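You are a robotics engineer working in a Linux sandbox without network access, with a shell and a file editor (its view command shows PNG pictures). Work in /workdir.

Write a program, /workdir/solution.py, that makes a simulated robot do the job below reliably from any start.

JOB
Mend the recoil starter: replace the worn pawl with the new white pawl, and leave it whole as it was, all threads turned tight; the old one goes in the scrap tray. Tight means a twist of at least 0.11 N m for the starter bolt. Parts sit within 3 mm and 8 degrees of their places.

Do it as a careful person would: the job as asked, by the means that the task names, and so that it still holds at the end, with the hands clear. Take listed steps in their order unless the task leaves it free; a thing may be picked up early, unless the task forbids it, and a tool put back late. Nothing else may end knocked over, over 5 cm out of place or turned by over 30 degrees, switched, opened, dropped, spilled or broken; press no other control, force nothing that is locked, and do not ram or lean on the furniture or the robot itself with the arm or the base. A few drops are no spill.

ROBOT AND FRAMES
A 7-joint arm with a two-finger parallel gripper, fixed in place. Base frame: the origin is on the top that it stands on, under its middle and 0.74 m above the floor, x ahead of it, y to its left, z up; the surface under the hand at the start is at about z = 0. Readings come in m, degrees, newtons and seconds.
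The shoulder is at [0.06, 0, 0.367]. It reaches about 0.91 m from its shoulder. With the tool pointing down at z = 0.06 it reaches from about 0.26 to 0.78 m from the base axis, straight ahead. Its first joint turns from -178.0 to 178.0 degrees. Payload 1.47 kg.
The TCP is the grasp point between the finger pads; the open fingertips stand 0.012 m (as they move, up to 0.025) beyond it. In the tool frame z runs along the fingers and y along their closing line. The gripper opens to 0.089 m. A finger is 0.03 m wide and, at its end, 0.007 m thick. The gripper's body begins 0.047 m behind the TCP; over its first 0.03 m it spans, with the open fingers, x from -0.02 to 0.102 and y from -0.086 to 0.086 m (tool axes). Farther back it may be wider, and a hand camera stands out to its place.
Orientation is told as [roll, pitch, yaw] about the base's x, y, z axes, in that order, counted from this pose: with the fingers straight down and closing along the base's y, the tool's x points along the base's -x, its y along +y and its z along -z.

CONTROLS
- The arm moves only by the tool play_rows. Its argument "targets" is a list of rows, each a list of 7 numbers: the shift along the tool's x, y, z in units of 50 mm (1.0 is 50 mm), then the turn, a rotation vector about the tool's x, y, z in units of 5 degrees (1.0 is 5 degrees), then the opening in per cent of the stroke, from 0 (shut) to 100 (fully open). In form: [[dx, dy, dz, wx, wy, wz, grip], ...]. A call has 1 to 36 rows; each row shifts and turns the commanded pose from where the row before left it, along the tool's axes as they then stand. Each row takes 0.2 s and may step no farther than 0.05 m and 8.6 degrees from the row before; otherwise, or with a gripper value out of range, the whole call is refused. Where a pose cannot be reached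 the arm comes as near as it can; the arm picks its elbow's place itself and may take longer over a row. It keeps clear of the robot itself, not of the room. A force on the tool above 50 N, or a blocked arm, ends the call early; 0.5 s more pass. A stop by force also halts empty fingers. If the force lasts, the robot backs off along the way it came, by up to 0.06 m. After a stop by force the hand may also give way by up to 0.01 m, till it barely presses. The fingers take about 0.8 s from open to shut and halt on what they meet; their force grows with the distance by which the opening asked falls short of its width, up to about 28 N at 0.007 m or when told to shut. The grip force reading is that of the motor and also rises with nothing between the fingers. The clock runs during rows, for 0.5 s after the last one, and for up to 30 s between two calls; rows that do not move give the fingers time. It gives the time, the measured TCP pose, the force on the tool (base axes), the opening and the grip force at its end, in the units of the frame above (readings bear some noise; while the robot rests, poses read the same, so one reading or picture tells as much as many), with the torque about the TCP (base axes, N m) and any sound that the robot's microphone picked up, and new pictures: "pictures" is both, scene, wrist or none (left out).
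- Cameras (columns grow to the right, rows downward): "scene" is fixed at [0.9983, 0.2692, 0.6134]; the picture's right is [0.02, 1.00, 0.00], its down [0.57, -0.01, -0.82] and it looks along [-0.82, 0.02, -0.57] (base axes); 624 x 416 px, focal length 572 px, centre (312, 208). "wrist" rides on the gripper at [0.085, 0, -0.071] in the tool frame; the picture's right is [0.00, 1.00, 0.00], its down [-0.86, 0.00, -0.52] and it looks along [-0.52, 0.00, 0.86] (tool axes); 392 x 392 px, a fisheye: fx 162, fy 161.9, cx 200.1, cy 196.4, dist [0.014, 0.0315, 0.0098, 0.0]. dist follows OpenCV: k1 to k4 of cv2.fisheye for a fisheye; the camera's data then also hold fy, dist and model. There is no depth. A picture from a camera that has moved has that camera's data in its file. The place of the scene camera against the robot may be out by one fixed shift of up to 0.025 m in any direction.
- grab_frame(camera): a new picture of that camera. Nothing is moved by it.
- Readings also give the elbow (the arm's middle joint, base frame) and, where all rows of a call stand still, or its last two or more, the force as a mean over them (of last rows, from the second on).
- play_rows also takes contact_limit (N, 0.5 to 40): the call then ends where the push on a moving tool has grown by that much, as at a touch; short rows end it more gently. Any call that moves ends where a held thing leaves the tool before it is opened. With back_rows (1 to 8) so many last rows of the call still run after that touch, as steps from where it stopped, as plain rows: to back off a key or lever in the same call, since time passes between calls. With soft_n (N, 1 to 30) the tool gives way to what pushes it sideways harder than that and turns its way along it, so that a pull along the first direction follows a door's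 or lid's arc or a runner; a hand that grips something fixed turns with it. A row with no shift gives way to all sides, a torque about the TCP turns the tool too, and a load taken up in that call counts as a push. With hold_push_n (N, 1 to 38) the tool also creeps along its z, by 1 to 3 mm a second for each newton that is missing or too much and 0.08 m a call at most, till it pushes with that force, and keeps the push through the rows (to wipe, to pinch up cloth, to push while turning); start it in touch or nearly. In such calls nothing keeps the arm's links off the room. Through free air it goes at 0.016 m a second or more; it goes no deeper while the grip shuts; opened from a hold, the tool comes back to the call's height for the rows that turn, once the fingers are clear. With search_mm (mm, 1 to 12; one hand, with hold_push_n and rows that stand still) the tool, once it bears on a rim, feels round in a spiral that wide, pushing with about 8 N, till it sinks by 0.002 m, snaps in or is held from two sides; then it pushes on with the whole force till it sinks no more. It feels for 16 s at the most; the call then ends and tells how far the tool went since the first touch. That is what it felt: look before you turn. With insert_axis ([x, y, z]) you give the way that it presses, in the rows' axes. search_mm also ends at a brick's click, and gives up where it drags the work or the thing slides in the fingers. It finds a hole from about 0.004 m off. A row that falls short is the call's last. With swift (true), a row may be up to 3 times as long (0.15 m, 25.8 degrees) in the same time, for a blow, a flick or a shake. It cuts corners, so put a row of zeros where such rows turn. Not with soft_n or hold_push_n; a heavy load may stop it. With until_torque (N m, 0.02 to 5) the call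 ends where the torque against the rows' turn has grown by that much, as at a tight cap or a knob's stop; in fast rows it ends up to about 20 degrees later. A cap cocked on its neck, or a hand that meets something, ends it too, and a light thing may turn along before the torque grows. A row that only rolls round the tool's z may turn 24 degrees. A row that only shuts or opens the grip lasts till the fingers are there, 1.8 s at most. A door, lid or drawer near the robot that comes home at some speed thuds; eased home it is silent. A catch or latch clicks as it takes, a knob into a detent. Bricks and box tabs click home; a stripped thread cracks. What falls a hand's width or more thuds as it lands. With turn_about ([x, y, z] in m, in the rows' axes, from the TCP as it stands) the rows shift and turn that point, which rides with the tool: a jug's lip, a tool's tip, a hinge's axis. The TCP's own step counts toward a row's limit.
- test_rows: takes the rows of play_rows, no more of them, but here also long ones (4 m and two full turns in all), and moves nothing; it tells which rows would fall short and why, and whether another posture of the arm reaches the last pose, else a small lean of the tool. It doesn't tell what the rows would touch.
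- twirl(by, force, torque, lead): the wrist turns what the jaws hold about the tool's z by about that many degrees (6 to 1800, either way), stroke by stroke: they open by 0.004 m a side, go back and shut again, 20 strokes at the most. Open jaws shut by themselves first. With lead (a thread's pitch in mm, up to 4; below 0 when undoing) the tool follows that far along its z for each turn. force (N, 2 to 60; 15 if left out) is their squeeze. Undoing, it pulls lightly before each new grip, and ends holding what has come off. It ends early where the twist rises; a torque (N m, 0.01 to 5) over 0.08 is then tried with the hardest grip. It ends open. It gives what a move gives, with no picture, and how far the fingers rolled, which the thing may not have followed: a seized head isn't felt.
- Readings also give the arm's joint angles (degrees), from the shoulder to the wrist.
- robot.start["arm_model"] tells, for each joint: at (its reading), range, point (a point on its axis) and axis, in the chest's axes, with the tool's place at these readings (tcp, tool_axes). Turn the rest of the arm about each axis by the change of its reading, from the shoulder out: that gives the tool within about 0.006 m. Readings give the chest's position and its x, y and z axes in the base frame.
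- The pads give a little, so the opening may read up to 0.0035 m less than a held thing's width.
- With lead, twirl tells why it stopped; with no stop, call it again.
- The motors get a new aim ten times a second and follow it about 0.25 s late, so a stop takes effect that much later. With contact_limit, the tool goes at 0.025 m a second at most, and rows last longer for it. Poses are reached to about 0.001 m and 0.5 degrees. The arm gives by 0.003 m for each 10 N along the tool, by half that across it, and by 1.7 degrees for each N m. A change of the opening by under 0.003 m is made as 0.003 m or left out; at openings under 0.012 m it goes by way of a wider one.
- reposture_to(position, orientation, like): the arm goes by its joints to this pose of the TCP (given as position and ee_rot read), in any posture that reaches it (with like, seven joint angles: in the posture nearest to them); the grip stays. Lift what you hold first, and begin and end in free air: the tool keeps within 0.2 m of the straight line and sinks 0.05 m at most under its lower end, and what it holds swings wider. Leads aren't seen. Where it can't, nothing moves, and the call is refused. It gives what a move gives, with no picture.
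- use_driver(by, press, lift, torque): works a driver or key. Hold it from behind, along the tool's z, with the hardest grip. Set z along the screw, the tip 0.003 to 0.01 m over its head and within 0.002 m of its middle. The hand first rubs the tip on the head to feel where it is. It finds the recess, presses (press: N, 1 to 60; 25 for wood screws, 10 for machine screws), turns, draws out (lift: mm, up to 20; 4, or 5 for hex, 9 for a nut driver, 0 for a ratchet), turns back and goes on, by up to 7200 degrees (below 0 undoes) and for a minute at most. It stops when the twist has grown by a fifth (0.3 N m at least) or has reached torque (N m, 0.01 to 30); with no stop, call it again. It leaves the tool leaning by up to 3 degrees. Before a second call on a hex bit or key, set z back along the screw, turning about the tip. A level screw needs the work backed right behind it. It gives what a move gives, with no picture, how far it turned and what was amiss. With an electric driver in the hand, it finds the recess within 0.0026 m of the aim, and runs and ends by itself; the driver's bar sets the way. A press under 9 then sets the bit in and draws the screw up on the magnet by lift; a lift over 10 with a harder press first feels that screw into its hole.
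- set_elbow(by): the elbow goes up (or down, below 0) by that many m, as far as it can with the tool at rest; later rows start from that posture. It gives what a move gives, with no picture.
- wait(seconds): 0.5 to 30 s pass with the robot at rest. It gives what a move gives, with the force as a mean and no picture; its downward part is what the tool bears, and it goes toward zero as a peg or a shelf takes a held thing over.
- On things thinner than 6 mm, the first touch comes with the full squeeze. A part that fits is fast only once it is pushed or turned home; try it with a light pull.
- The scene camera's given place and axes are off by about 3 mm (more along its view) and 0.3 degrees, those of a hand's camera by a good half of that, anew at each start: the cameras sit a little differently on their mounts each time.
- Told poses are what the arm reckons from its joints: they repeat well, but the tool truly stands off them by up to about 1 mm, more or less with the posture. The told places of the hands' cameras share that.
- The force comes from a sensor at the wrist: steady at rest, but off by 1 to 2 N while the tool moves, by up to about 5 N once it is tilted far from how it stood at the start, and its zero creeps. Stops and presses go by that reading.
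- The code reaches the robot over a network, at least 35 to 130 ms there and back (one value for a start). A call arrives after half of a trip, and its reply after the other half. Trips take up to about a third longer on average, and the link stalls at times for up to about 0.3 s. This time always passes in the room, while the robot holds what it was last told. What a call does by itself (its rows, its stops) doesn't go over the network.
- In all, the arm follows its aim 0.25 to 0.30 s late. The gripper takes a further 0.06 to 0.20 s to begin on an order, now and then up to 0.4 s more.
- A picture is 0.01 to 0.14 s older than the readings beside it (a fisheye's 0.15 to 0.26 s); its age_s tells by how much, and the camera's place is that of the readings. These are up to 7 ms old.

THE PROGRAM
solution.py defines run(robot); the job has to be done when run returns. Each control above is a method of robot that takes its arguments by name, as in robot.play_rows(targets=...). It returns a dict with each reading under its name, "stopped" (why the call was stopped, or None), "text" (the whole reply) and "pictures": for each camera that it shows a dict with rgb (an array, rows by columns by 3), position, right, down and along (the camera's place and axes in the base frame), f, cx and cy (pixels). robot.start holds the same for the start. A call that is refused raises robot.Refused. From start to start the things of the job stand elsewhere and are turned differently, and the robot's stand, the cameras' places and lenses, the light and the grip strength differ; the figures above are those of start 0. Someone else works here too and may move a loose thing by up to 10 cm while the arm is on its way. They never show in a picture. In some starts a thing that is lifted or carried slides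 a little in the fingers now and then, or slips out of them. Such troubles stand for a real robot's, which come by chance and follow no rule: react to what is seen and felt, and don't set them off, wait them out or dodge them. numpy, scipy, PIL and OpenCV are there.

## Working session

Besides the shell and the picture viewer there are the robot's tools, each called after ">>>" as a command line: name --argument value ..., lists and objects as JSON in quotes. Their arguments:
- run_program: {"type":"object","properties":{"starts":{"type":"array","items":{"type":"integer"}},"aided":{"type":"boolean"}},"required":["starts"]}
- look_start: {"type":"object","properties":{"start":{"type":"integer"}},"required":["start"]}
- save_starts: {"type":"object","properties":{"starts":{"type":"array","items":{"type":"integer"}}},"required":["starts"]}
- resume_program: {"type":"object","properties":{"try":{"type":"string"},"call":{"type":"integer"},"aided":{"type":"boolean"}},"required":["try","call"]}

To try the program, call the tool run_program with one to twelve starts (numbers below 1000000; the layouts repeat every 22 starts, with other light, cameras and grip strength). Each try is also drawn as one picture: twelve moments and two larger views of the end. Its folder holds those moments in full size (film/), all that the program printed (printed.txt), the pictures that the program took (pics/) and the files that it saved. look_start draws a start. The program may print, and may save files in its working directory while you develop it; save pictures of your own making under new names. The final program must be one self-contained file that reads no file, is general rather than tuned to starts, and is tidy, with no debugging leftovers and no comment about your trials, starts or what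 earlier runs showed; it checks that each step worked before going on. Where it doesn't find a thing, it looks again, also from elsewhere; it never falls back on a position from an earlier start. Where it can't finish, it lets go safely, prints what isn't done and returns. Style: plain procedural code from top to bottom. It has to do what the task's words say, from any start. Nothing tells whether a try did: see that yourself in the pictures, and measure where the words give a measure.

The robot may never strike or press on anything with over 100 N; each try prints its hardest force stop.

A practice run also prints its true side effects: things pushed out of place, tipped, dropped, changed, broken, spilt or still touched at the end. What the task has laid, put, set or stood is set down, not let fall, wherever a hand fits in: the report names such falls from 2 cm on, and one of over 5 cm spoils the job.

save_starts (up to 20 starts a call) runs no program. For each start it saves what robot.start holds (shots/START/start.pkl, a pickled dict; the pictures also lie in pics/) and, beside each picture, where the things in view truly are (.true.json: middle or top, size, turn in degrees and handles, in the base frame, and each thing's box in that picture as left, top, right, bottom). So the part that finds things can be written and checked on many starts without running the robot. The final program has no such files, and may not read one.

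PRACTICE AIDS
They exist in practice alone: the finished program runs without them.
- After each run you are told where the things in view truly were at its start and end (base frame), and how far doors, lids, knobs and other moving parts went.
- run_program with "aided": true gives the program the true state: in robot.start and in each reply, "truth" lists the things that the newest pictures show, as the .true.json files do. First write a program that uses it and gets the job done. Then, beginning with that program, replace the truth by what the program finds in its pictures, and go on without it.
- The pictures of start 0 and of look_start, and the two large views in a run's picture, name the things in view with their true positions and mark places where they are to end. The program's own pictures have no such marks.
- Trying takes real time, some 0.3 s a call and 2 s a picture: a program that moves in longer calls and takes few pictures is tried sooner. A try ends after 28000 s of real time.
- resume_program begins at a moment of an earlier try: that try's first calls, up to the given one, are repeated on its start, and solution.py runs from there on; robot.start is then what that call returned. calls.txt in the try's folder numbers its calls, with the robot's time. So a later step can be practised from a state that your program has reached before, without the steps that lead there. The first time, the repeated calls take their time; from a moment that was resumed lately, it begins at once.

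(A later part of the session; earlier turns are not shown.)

View /tmp/a.png

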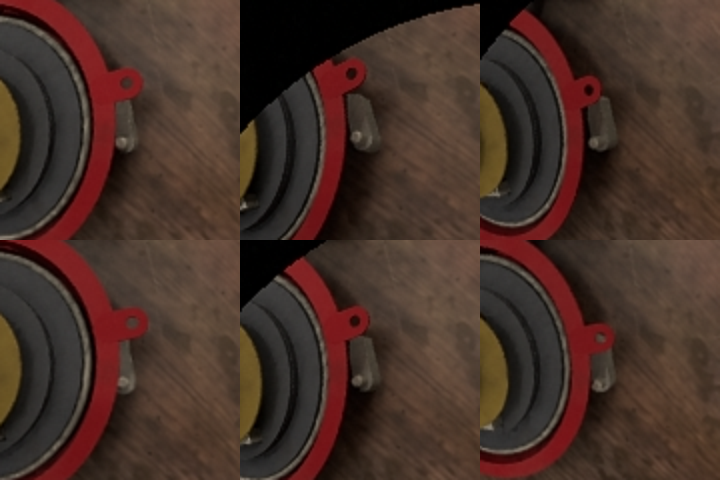

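```bash
cd /workdir && cp keep/v8.py solution.py && ./ck; wc src/*; diff <(cat src/p*.py) keep/v8.py
```

```text
unused []
[ 0.66602533  0.13316673  0.         -4.81166371  0.        ] [0.61359999 0.03219772 0.099      3.32860803 0.        ] 155
[(array([ 0.682, -0.01 ,  0.   ]), np.float64(74.0789253414494))] 0.2452220916748047
[ 6.72986021e-01 -7.30604241e-03  2.51200000e-02  3.44125655e+02
  0.00000000e+00]
[ 6.82000000e-01 -1.00000000e-02  2.60000000e-02  3.44078925e+02
  0.00000000e+00]
0.027791261672973633
[ 0.48227903  0.15003437  0.02472857 19.85367913  0.        ]
smoke ok
   73   740  4875 src/p0_head.py
  282  1584 12763 src/p1_core.py
  397  2580 21152 src/p2_vision.py
  410  2562 20618 src/p3_plan.py
  346  2274 17203 src/p4_hands.py
  290  1441 12608 src/p5_job.py
   92   408  3634 src/p6_run.py
 1890 11589 92853 total
1033,1036c1033
<     """The pose of a part near a spot, at any height and however tipped, from three views; or None.
< 
<     A spot under the starter's rim is looked at from farther out.
<     """
---
>     """The pose of a part near a spot, at any height and however tipped, from three views; or None."""
1039,1041c1036
<         out = at_height(spot[:3] - job["things"]["starter"][:3], 0)
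<         hidden = RIM_INNER < np.linalg.norm(out) < LUG_CIRCLE + LUG_RADIUS and spot[2] < RIM_TOP and in_reach(job, spot[:3] + out)
<         places = [spot[:3] + 0.8 * hidden * out + 0.045 * toward(job["view turn"] + angle) for angle in (0, 120, 240)]
---
>         places = [spot[:3] + 0.045 * toward(job["view turn"] + angle) for angle in (0, 120, 240)]
1860c1855
<     for count in range(14):
---
>     for count in range(10):
```

```bash
cd /workdir && cat src/p3*.py src/p6*.py
```

```text
# ---------------------------------------------------------------- keeping clear

def edge_points(corners, spacing):
    """Points along the top outline of a convex piece."""
    hull = cv2.convexHull(np.float32(corners[:, :2]))[:, 0]
    hull = np.vstack([hull, hull[:1]])
    way = np.r_[0, np.cumsum(np.linalg.norm(np.diff(hull, axis=0), axis=1))]
    at = np.linspace(0, way[-1], int(way[-1] / spacing) + 4)
    return np.c_[np.interp(at, way, hull[:, 0]), np.interp(at, way, hull[:, 1]), np.full(len(at), corners[:, 2].max())]


def seat(job, name):
    """The pose of a part in its place on the starter.  The worn pawl's side is 0 or 180 degrees from the handle."""
    starter = job["things"]["starter"]
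    if name in SEATS:
        return raised(starter, SEATS[name])
    reel = starter + [0, 0, 0, job["side"] + 180 * (name == "good pawl"), 0]
    return np.r_[placed(reel, [PEG_OUT, -PEG_END[1], REEL_TOP + PAWL_THICK / 2]), reel[3:]]


def obstacles(job, without=()):
    """Points on all that the hand must not touch."""
    extras = {"starter": [box(0.013, 0.042, 0.03) + [HANDLE_OUT, 0, 0]] + [disc(*ring) for ring in RINGS],
              "block": [box(0.013, 0.016, BLOCK_TOP)], "plate": [disc(0.025, 0.003), disc(HUB_WIDTH / 2, 0.013)]}
    points, things = [job["fixed"]], dict(job["things"])
    things.update({name: seat(job, name) for name in job["seated"] if "starter" in things})
    for name, pose in things.items():
        if name not in without:
            points += [edge_points(placed(pose, piece), 0.006) for piece in shape_of(name)[0] + extras.get(name, [])]
    return np.vstack(points)


def clearance(job, poses, width, without=()):
    """For each pose, how far the hand and its load are from anything else."""
    tip, half = tip_reach(width), width / 2
    boxes = [((-FINGER_HALF, 0, tip - 0.02), (FINGER_HALF, half + 0.008, tip)),
             ((-FINGER_HALF, 0, tip - 0.05), (FINGER_HALF, half + 0.018, tip - 0.016)),
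             ((-0.02, 0, -0.05), (0.02, half + 0.042, tip - 0.04)),
             ((-0.025, 0, -0.1), (0.03, 0.086, -0.047)),
             ((0, 0, -0.15), (0.105, 0.035, -0.047)),
             ((-0.045, 0, -0.3), (0.05, 0.06, -0.09))]
    if job["held"]:
        load = np.vstack(shape_of(job["held"][0])[0]) @ job["held"][2].T + job["held"][1]
        load[:, 1] = abs(load[:, 1])
        boxes.append((load.min(0) * [1, 0, 1], load.max(0)))
    low, high = np.array(boxes).transpose(1, 0, 2)
    points, gaps = obstacles(job, without), []
    for pose in np.atleast_2d(poses):
        axes = hand_axes(*pose[3:])
        own = (points - pose[:3]) @ axes
        own[:, 1] = abs(own[:, 1])
        own = own[(abs(own[:, 0]) < 0.16) & (own[:, 1] < 0.14), None]
        outside = np.maximum(low - own, own - high)
        gap = np.linalg.norm(np.maximum(outside, 0), axis=-1) + np.minimum(outside.max(-1), 0)
        gap[:, 3:6] -= 0.008
        bench = pose[2] + np.minimum(low[3:6] * axes[2], high[3:6] * axes[2]).sum(1).min()
        gaps.append(min(gap.min(initial=0.05), bench - 0.006))
    return np.array(gaps)


def easiest(job, plans, width, without=(), extra=0.0):
    """Index of the plan (one pose or several) that is best in reach and clearest.  The elbow needs room to wander."""
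    plans = np.array(plans).reshape(len(plans), -1, 5)
    _, cost, wrists, elbows = postures(job, plans.reshape(-1, 5))
    cost = (cost.reshape(plans.shape[:2]) + 100 * np.maximum(behind(job, plans), 0)).sum(1) + extra
    best, least = None, np.inf
    for index in np.argsort(cost):
        if cost[index] >= least:
            break
        wrist, elbow = (np.linalg.norm(joints.reshape(len(plans), -1, 1, 3)[index] - job["fixed"], axis=-1).min()
                        for joints in (wrists, elbows))
        gap = min(clearance(job, plans[index], np.broadcast_to(width, len(plans))[index], without).min(), wrist - 0.08)
        total = (cost[index] + 6 * max(1 - gap / 0.012, 0) ** 2 + 8000 * max(0.0015 - gap, 0)
                 + 20 * max(0.14 - wrist, 0) + 60 * max(0.27 - elbow, 0))
        if total < least:
            best, least = index, total
    if best is None:
        raise Trouble("a place is out of reach")
    return best


def eased(pose):
    """The pose, drawn back from the near or the far end of the arm's reach."""
    return pose + np.r_[(np.clip(stretch(pose), 0.24, 0.68) - stretch(pose)) * toward(bearing(pose)), 0, 0]


def righted(pose):
    """Where a leaning hand can come upright."""
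    return eased(pose) * [1, 1, 1, 1, 0] if abs(pose[4]) > 3 else pose


def cross(job, pose):
    """Up, across at the lowest clear height, and down to the pose.  The hand goes across upright if it can.

    With its wrist straight the arm may stray from its way, so it then rises higher.
    """
    start, ways = pose_now(job), []
    unsteady = abs(job["reply"]["joint angles"][5]) < 8 and np.linalg.norm(pose[:2] - start[:2]) > 0.06
    for z in np.arange(np.clip(max(start[2], pose[2]), 0.13 if unsteady else 0.04, 0.16), 0.37, 0.01):
        way = [np.r_[end[:2], max(z, end[2]), end[3:]] for end in (start, righted(start), righted(pose), pose)]
        wanted = np.isfinite(postures(job, way[1:3])[1]) & (abs(wrap(pose[3] - start[3])) > 15)
        way = [station for station, kept in zip(way, (True, *wanted, True)) if kept]
        path = [step for a, b in zip(way, way[1:]) for step in leg(job, a, b, 0.02, 8)]
        ways.append((clearance(job, path, job["width"]).min(), way))
        if ways[-1][0] > 0.01:
            break
    way = [start] + max(ways, key=lambda way: way[0])[1]
    way.append(np.r_[pose[:2], np.clip(OVER_ALL, pose[2], way[-1][2]), pose[3:]])
    corners = [b for a, b in zip(way, way[1:]) if abs(b - a).max() > 0.001 for _ in range(2)]
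    stopped = go(job, *corners, way[-1], rest=1)
    if not stopped and way[-1][2] > pose[2]:
        stopped = go(job, pose, step=WARY, contact_limit=8)
    if stopped:
        raise Trouble("the arm was stopped on its way: " + stopped)
    square_up(job)
    job["no force"] = job["no force"] + job["force"]
    if np.linalg.norm(job["place"] - pose[:3]) > 0.004:
        raise Trouble("a place is out of reach")


def unwind(job, pose):
    """Joints one and three may wind up against each other.  Undo that near a pose, the upper arm nearly upright."""
    way, facing = bearing(pose), np.clip(wrap(pose[3] - bearing(pose)), -90, 90)
    poses = np.array([np.r_[at_height(SHOULDER + out * toward(way + aside), 0.18), way + aside + facing, 0]
                      for aside in (0, -20, 20, -40, 40) for out in np.arange(0.3, 0.5, 0.01)])
    angles = np.nan_to_num(postures(job, poses)[0])
    extra = (abs(angles[:, 1] - 4) / 4 + abs(angles[:, 2]) / 30 + abs(wrap(bearing(poses) - way)) / 40
             + 200 * (0.05 - clearance(job, poses, STROKE)))
    best = easiest(job, poses, STROKE, extra=extra)
    try:
        cross(job, poses[best])
    except Trouble:
        if job["place"][2] < 0.13:
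            raise
    reposture(job, poses[best], angles[best])


def travel(job, pose):
    """Go to a pose.

    Unwind the arm first if it needs that, and again if it winds up on the way; with a load, only where it is folded.
    """
    def wound_up():
        angles = job["reply"]["joint angles"]
        return abs(angles[2]) > 80 and "bench" in job and (angles[3] > 165 or not job["held"])

    if wound_up():
        unwind(job, pose)
    cross(job, pose)
    if wound_up():
        unwind(job, pose)
        cross(job, pose)


def free_places(job, radius, spacing):
    """Places on the bare bench with that much room around them."""
    room = ndimage.distance_transform_edt(job["bare"]) * MAP_CELL
    stride = round(spacing / MAP_CELL)
    places = job["grid"][::stride, ::stride][room[::stride, ::stride] > radius]
    gaps = np.linalg.norm(places[:, None, :2] - obstacles(job)[:, :2], axis=-1).min(1)
    return places[gaps > radius]


def edge_risk(job, places):
    """How much less a place is liked because a part dropped there might go over the edge of the bench."""
    return np.interp(on_grid(job["grid"], job["inland"], places), [0, 0.1, 0.13], [14, 1.5, 0])


def stances(place, leans=(0,)):
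    """Headings all round, with leans, for working at a place."""
    return [(bearing(place) + heading, lean) for lean in leans for heading in range(-150, 151, 15)]


# ---------------------------------------------------------------- looking

def viewpoint(job, place, heading=None, height=0.17):
    """The pose of the hand that holds the camera straight above a place."""
    heading = pose_now(job)[3] - bearing(job["aim"]) + bearing(place) if heading is None else heading
    poses = np.array([pose_for(at_height(place, height + more), CAMERA, *stance)
                      for more in (0, 0.04, 0.1) for stance in stances(place, (0, -15, -30, 15))])
    extra = abs(wrap(poses[:, 3] - heading)) / 120 + abs(poses[:, 4]) / 25 + 20 * poses[:, 2]
    return poses[easiest(job, poses, job["width"], extra=extra)]


def look_down_on(job, place, heading=None, height=0.17):
    travel(job, viewpoint(job, place, heading, height))
    return hand_picture(job)


def in_reach(job, place):
    """Whether a place is on the bench and the hand camera can get above it."""
    try:
        return on_grid(job["grid"], job["bench"], place)[0] and clearance(job, viewpoint(job, place), job["width"])[0] > 0.005
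    except Trouble:
        return False


def look_alike(job, name, pose):
    """Whether something that might be taken for this part is there: another small part, or the leaflet's white margin."""
    if name == "pawl" and behind(job, pose) > -0.004 and np.linalg.norm(job["fixed"] - pose[:3], axis=1).min() < 0.02:
        return True
    others = [seat(job, other) for other in job["seated"] if "pawl" in other and other != name]
    others += [place for other, place in job["things"].items() if other in LYING and other != name]
    return name in LYING and any(np.linalg.norm(pose[:2] - other[:2]) < 0.014 for other in others)


def on_bench(job, name, found):
    """The marks that lie on the bench and not within another thing."""
    def possible(pose):
        around = pose[:3] + disc(abs(shape_of(name)[0][0][:, :2]).max() + 0.03, 0)
        taken = any(cv2.pointPolygonTest(cv2.convexHull(np.float32(placed(place, shape_of(other)[0][0])[:, :2])),
                                         tuple(pose[:2]), True) > -0.002
                    for other, place in job["things"].items() if other in ("starter", "tray", "block") and other != name)
        bench = on_grid(job["grid"], job["bench"], np.vstack([pose[:3], around]))
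        return bench[0] and bench.mean() > 0.3 and not taken and not look_alike(job, name, pose)
    return [mark for mark in found if possible(mark[1])]


def recognise(job, name, pictures, middle, half):
    """The pose of a thing on the bench near `middle`, or None."""
    found = on_bench(job, name, marks(pictures, name, middle, half, LYING.get(name, 0)))
    pose, share = best_fit(pictures, name, [mark for mark in found[:4] if mark[0] > SURE[name][0]])
    return pose if share > SURE[name][1] else None


def look_for(job, name, lead, heading):
    """Look down on the place of a lead, then on the thing itself if it lies off to one side.  Gives its pose or None."""
    pose = None
    for _ in range(3):
        picture = look_down_on(job, lead, heading, {"starter": 0.21, "tray": 0.24}.get(name, 0.17))
        pose = recognise(job, name, [picture], lead, 0.14)
        if pose is None:
            break
        job["things"][name] = pose
        if np.linalg.norm(pose[:2] - lead[:2]) < 0.02:
            break
        lead = pose
    return pose


def find(job, name, heading=None, look=look_for):
    """Look at a thing from above: where it last was, else wherever something like it shows."""
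    leads = [job["things"][name]] if name in job["things"] else []
    for aside in (0, 60, -60, None):
        for index, lead in enumerate(leads):
            if all(np.linalg.norm(lead[:2] - other[:2]) > 0.04 for other in leads[:index]) and in_reach(job, lead):
                pose = look(job, name, lead, heading)
                if pose is not None:
                    return pose
        if aside is None:
            raise Trouble(f"the {name} is not to be seen")
        views = job["survey"]
        if leads or aside:
            views = [high_pictures(job, facing)[0] for facing in aside + wound(job) * np.array([45, -45])]
            heading = bearing(job["middle"]) - 1.5 * aside
        found = [on_bench(job, name, marks(pictures, name, job["middle"], 0.55, LYING.get(name, 0)))[:2]
                 for pictures in (views, [scene_picture(job)])]
        leads = [pose for _, pose in sorted(found[0] + found[1], key=lambda mark: -mark[0])]


def hover(job, name, pose_by):
    """Go to a pose that hangs on where a thing is, and look again from there.  Gives the thing's pose."""
    for doubt in (0.95, 0.8, 0.65, 0.5):
        old = job["things"][name]
        travel(job, pose_by())
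        picture = hand_picture(job)
        guess = np.r_[old[:3], starter_turn([picture], old), 0] if name == "starter" else old
        pose, share = fit_shape([picture], name, guess, FREE[name] + (2,) * (name == "starter"))
        seen = share > doubt * SURE[name][1]
        pose = pose if seen else find(job, name)
        pose[3] = old[3] + wrap(pose[3] - old[3], 180 if name == "block" and job["bolt stands"] else ALIKE[name])
        job["things"][name] = pose
        if seen and np.linalg.norm(pose[:2] - old[:2]) < 0.004:
            return pose
    raise Trouble(f"the {name} is not where it seems to be")


def look_around(job, name, spot, heading=None):
    """The pose of a part near a spot, at any height and however tipped, from three views; or None.

    A spot under the starter's rim is looked at from farther out.
    """
    for _ in range(3):
        job["view turn"] += 40
        out = at_height(spot[:3] - job["things"]["starter"][:3], 0)
        hidden = RIM_INNER < np.linalg.norm(out) < LUG_CIRCLE + LUG_RADIUS and spot[2] < RIM_TOP and in_reach(job, spot[:3] + out)
        places = [spot[:3] + 0.8 * hidden * out + 0.045 * toward(job["view turn"] + angle) for angle in (0, 120, 240)]
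        pictures = [look_down_on(job, place, heading, 0.2) for place in places if in_reach(job, place)]
        pose, share = spot_fallen(job, name, pictures, spot) if len(pictures) > 1 else (None, 0)
        if share < 0.62 * SURE[name][1]:
            break
        if np.linalg.norm(pose[:2] - spot[:2]) < 0.045 and share > job["strictness"] * SURE[name][1]:
            job["things"][name], job["strictness"] = pose, 0.8
            return pose
        spot = pose
    return None


def locate(job, name):
    """Find a part that got away: near where it was, on the starter, in the tray, farther around, or anywhere."""
    things = job["things"]
    last = job["last seen"][name] = things.pop(name, job["last seen"].get(name, things["starter"]))
    for spot in [last, things["starter"], things["tray"], *(last[:3] + 0.16 * toward(np.arange(0.0, 360.0, 60)))]:
        if look_around(job, name, spot) is not None:
            return things[name]
    try:
        return find(job, name, look=look_around)
    except Trouble:
        job["strictness"] -= 0.06
        raise


def spot_fallen(job, name, pictures, middle):
    """The likeliest pose of a fallen part near `middle`, and its share."""
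    found = [mark for z in np.arange(0, 0.07, 0.015) for mark in marks(pictures, name, middle, 0.13, z + LYING.get(name, 0))
             if on_grid(job["grid"], job["bench"], mark[1])[0] and not look_alike(job, name, mark[1])]
    found.sort(key=lambda mark: -mark[0])
    found = [mark for index, mark in enumerate(found)
             if sum(np.linalg.norm(mark[1][:2] - other[1][:2]) < 0.015 for other in found[:index]) < 2]
    fits = [best_fit(pictures, name, [mark], fallen=True) for mark in found[:14]]
    fits = [(pose, share) for pose, share in fits if pose[2] > LYING.get(name, 0) - 0.004
            and not look_alike(job, name, pose) and (name != "bolt" or 0 <= pose[4] < 125)]
    return max(fits, key=lambda fit: fit[1], default=(None, 0.0))


def high_pictures(job, facing, shifts=((0, 0),)):
    """Hand pictures from high above the work."""
    middle = job["middle"]
    place = SHOULDER + toward(bearing(middle)) * np.clip(stretch(middle), 0.35, 0.55)
    pictures = []
    for shift in shifts:
        travel(job, np.r_[place[:2] + shift, SURVEY_HEIGHT, bearing(middle) + facing, 0])
        pictures.append(hand_picture(job))
    return pictures


def wound(job):
    """To which side the wrist is wound: 1 or -1."""
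    return 1 if wrap(pose_now(job)[3] - bearing(job["aim"])) > 0 else -1


def first_look(job):
    """The rough middle of the work: between the starter and the tray."""
    go(job, np.r_[job["aim"][:2], max(job["aim"][2], SURVEY_HEIGHT), pose_now(job)[3], 0], rest=2)
    if abs(wrap(pose_now(job)[3] - bearing(job["aim"]))) > 150:
        spin(job, -70 * np.sign(job["reply"]["joint angles"][6]), pace=10.0)   # only the joint tells which way the wrist is wound
    square_up(job)
    for facing in (90, 0, -90, None):
        pictures = [scene_picture(job), hand_picture(job)]
        best = [max([mark for picture in pictures for mark in marks([picture], name, SHOULDER, 0.75)],
                    key=lambda mark: mark[0], default=(0, None)) for name in ("starter", "tray")]
        if best[0][0] > SURE["starter"][0]:
            near = best[1][0] > SURE["tray"][0] and np.linalg.norm(best[1][1][:2] - best[0][1][:2]) < 0.55
            return (best[0][1] + best[int(near)][1])[:3] / 2
        if facing is not None:
            travel(job, np.r_[job["aim"], bearing(job["aim"]) + facing, 0])
    raise Trouble("the starter is not to be seen")


def learn_mount(job):
    """Learn how the hand camera truly sits, from four views of the starter that have to agree."""
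    for _ in range(3):
        starter, views = job["things"]["starter"], []
        place = SHOULDER + toward(bearing(starter)) * max(stretch(starter), 0.24)
        side = wound(job)
        for facing, z in ((120, 0.15), (40, 0.1), (-40, 0.15), (-120, 0.1)):
            travel(job, np.r_[place[:2], z, bearing(starter) + side * facing, 0])
            views.append(hand_picture(job))
        starter = best_fit(views[-2:], "starter", marks(views[-2:], "starter", starter, 0.14)[:1])[0]
        if starter is None:
            break
        job["things"]["starter"] = starter
        starter, share = fit_shape(views, "starter", np.r_[starter, np.zeros(6)], (0, 1, 3, *range(5, 11)))
        if share > 0.7:
            job["things"]["starter"], job["mount"] = starter[:5], starter[5:]
            return
    raise Trouble("the views of the starter do not agree")


def survey(job):
    """Find the things, the free bench and the leaflet."""
    job["middle"] = first_look(job)
    pictures, high, side = [], np.zeros((0, 3)), wound(job)
    for facing in (45, -45, -120, 120, 0):
        pictures += high_pictures(job, side * facing, ((0, 0), (0.05, 0), (0, 0.05)))
        high = np.vstack([high, high_points(pictures[-3:])])
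        starter, share = best_fit(pictures[-1:], "starter", marks(pictures[-3:], "starter", job["middle"], 0.4)[:1])
        face, back = leaflet_face(high, starter) if share > 0.3 else ([], None)
        if facing != 45 and len(face) > 40:
            break
    if len(face) < 12:
        raise Trouble("the starter and its leaflet are not to be seen")
    job["grid"] = level_grid(at_height(job["middle"], 0), 0.65, MAP_CELL)
    job["bare"] = bare_bench(pictures, job["grid"], starter)
    board, job["leaflet"] = leaning_board(face, back, job["grid"], job["bare"])
    job["fixed"] = np.vstack([job["fixed"], board])
    top = cv2.fillConvexPoly(np.uint8(job["bare"]), cv2.convexHull(np.int32(np.argwhere(job["bare"].T))), 1) > 0
    depth = behind(job, job["grid"])
    stand = np.all((job["grid"] > STAND.min(0))[..., :2] & (job["grid"] < STAND.max(0))[..., :2], -1)
    likely = (top | ~mosaic(pictures, job["grid"])[1]) & (depth < 0)
    job["bench"] = (likely | ndimage.binary_fill_holes(job["bare"])) & (depth < BACK_LIMIT) & ~stand
    job["inland"] = ndimage.distance_transform_edt(top) * MAP_CELL
    job["things"]["starter"] = starter
    learn_mount(job)
    job["survey"] = [remounted(picture, job["mount"]) for picture in pictures]
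    for name in ("tray", "block"):
        pose = recognise(job, name, job["survey"], job["middle"], 0.55)
        job["things"][name] = find(job, name) if pose is None else pose


# ---------------------------------------------------------------- the whole job

def gather(job, name):
    """Find a part that got away, and bring it to where the next try can take it."""
    set_opening(job, STROKE)
    pose = locate(job, name)
    job["seated"].discard(name)
    failures = sum(np.linalg.norm(grip[:2] - pose[:2]) < 0.04 for grip in job["tried"])
    if failures % 3 == 2 and pose[2] < 0.021 and not in_tray(job, pose):
        draw_clear(job, name)
        set_opening(job, STROKE)
        pose = locate(job, name)
    if np.linalg.norm(pose[:2] - job["things"]["starter"][:2]) < 2 * HANDLE_OUT:
        hover(job, "starter", lambda: pose_now(job))
    aloft = pose[2] > LYING.get(name, 0) + 0.003 + 0.005 * (name in LYING) or in_tray(job, pose)
    room = np.linalg.norm(obstacles(job, (name,))[:, :2] - pose[:2], axis=1).min()
    awkward = name in FACETS and (room < 0.034 or not 0.22 < stretch(pose) < 0.69)
    if in_seat(job, name, pose):
        job["seated"].add(name)
        del job["things"][name]
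        if "pawl" in name:
            swing_home(job, name, pose)
    elif name == "bolt" or (name == "worn pawl" and aloft):
        return
    elif aloft or awkward:
        pick_up(job, name)
        park(job)
    else:
        find(job, name)


def free_hand(job):
    """Set down whatever the fingers still hold, open them and rise clear."""
    if holding(job):
        try:
            lift(job, 0.02)
            park(job)
        except Trouble:
            if holding(job):
                feel_down(job, job["aim"][2])
    if job["held"]:
        part_with(job)
    if job["opening"] <= max(job["width"] - 0.001, 0):
        set_opening(job, job["width"] + 0.008)
    clear = raised(pose_now(job), np.clip(0.14 - job["aim"][2], 0, 0.06))
    try:
        go(job, clear, step=0.005, contact_limit=8)
    except Trouble:
        go(job, eased(clear), step=WARY, contact_limit=4)


def stand_clear(job):
    """Free the hand and take it well up from the work."""
    free_hand(job)
    go(job, raised(pose_now(job), max(0.22 - job["aim"][2], 0)), step=0.005, contact_limit=8)


def attempt(job, part, step, *arguments):
    """Do a step; when it goes wrong, free the hand, see to the part and try again.  True once it has worked."""
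    for count in range(14):
        try:
            if count:
                free_hand(job)
                if part and (part not in job["seated"] or count % 2 == 0):
                    gather(job, part)
            step(job, *arguments)
            return True
        except (Trouble, job["robot"].Refused, ValueError) as trouble:
            print(f"Trying again: {trouble}")
    return False


def run(robot):
    job = begin(robot)
    steps = [("find the things", None, survey),
             ("lay the new pawl ready", "pawl", lay_pawl_ready),
             ("take the bolt out", "bolt", stand_bolt),
             ("take the washer off", "washer", take_off, "washer"),
             ("take the plate off", "plate", take_off, "plate"),
             ("tell the pawls apart", None, tell_worn),
             ("scrap the worn pawl", "worn pawl", scrap_pawl),
             ("fit the new pawl", "pawl", fit_pawl),
             ("put the plate back", "plate", cover_pawls),
             ("put the washer back", "washer", put_back, "washer"),
             ("put the bolt in", "bolt", insert_bolt),
             ("tighten the bolt", None, tighten_bolt)]
    while steps and attempt(job, *steps[0][1:]):
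        steps.pop(0)
    attempt(job, None, stand_clear)
    print("Not done: " + ", ".join(step[0] for step in steps) if steps else "The starter is mended.")
```

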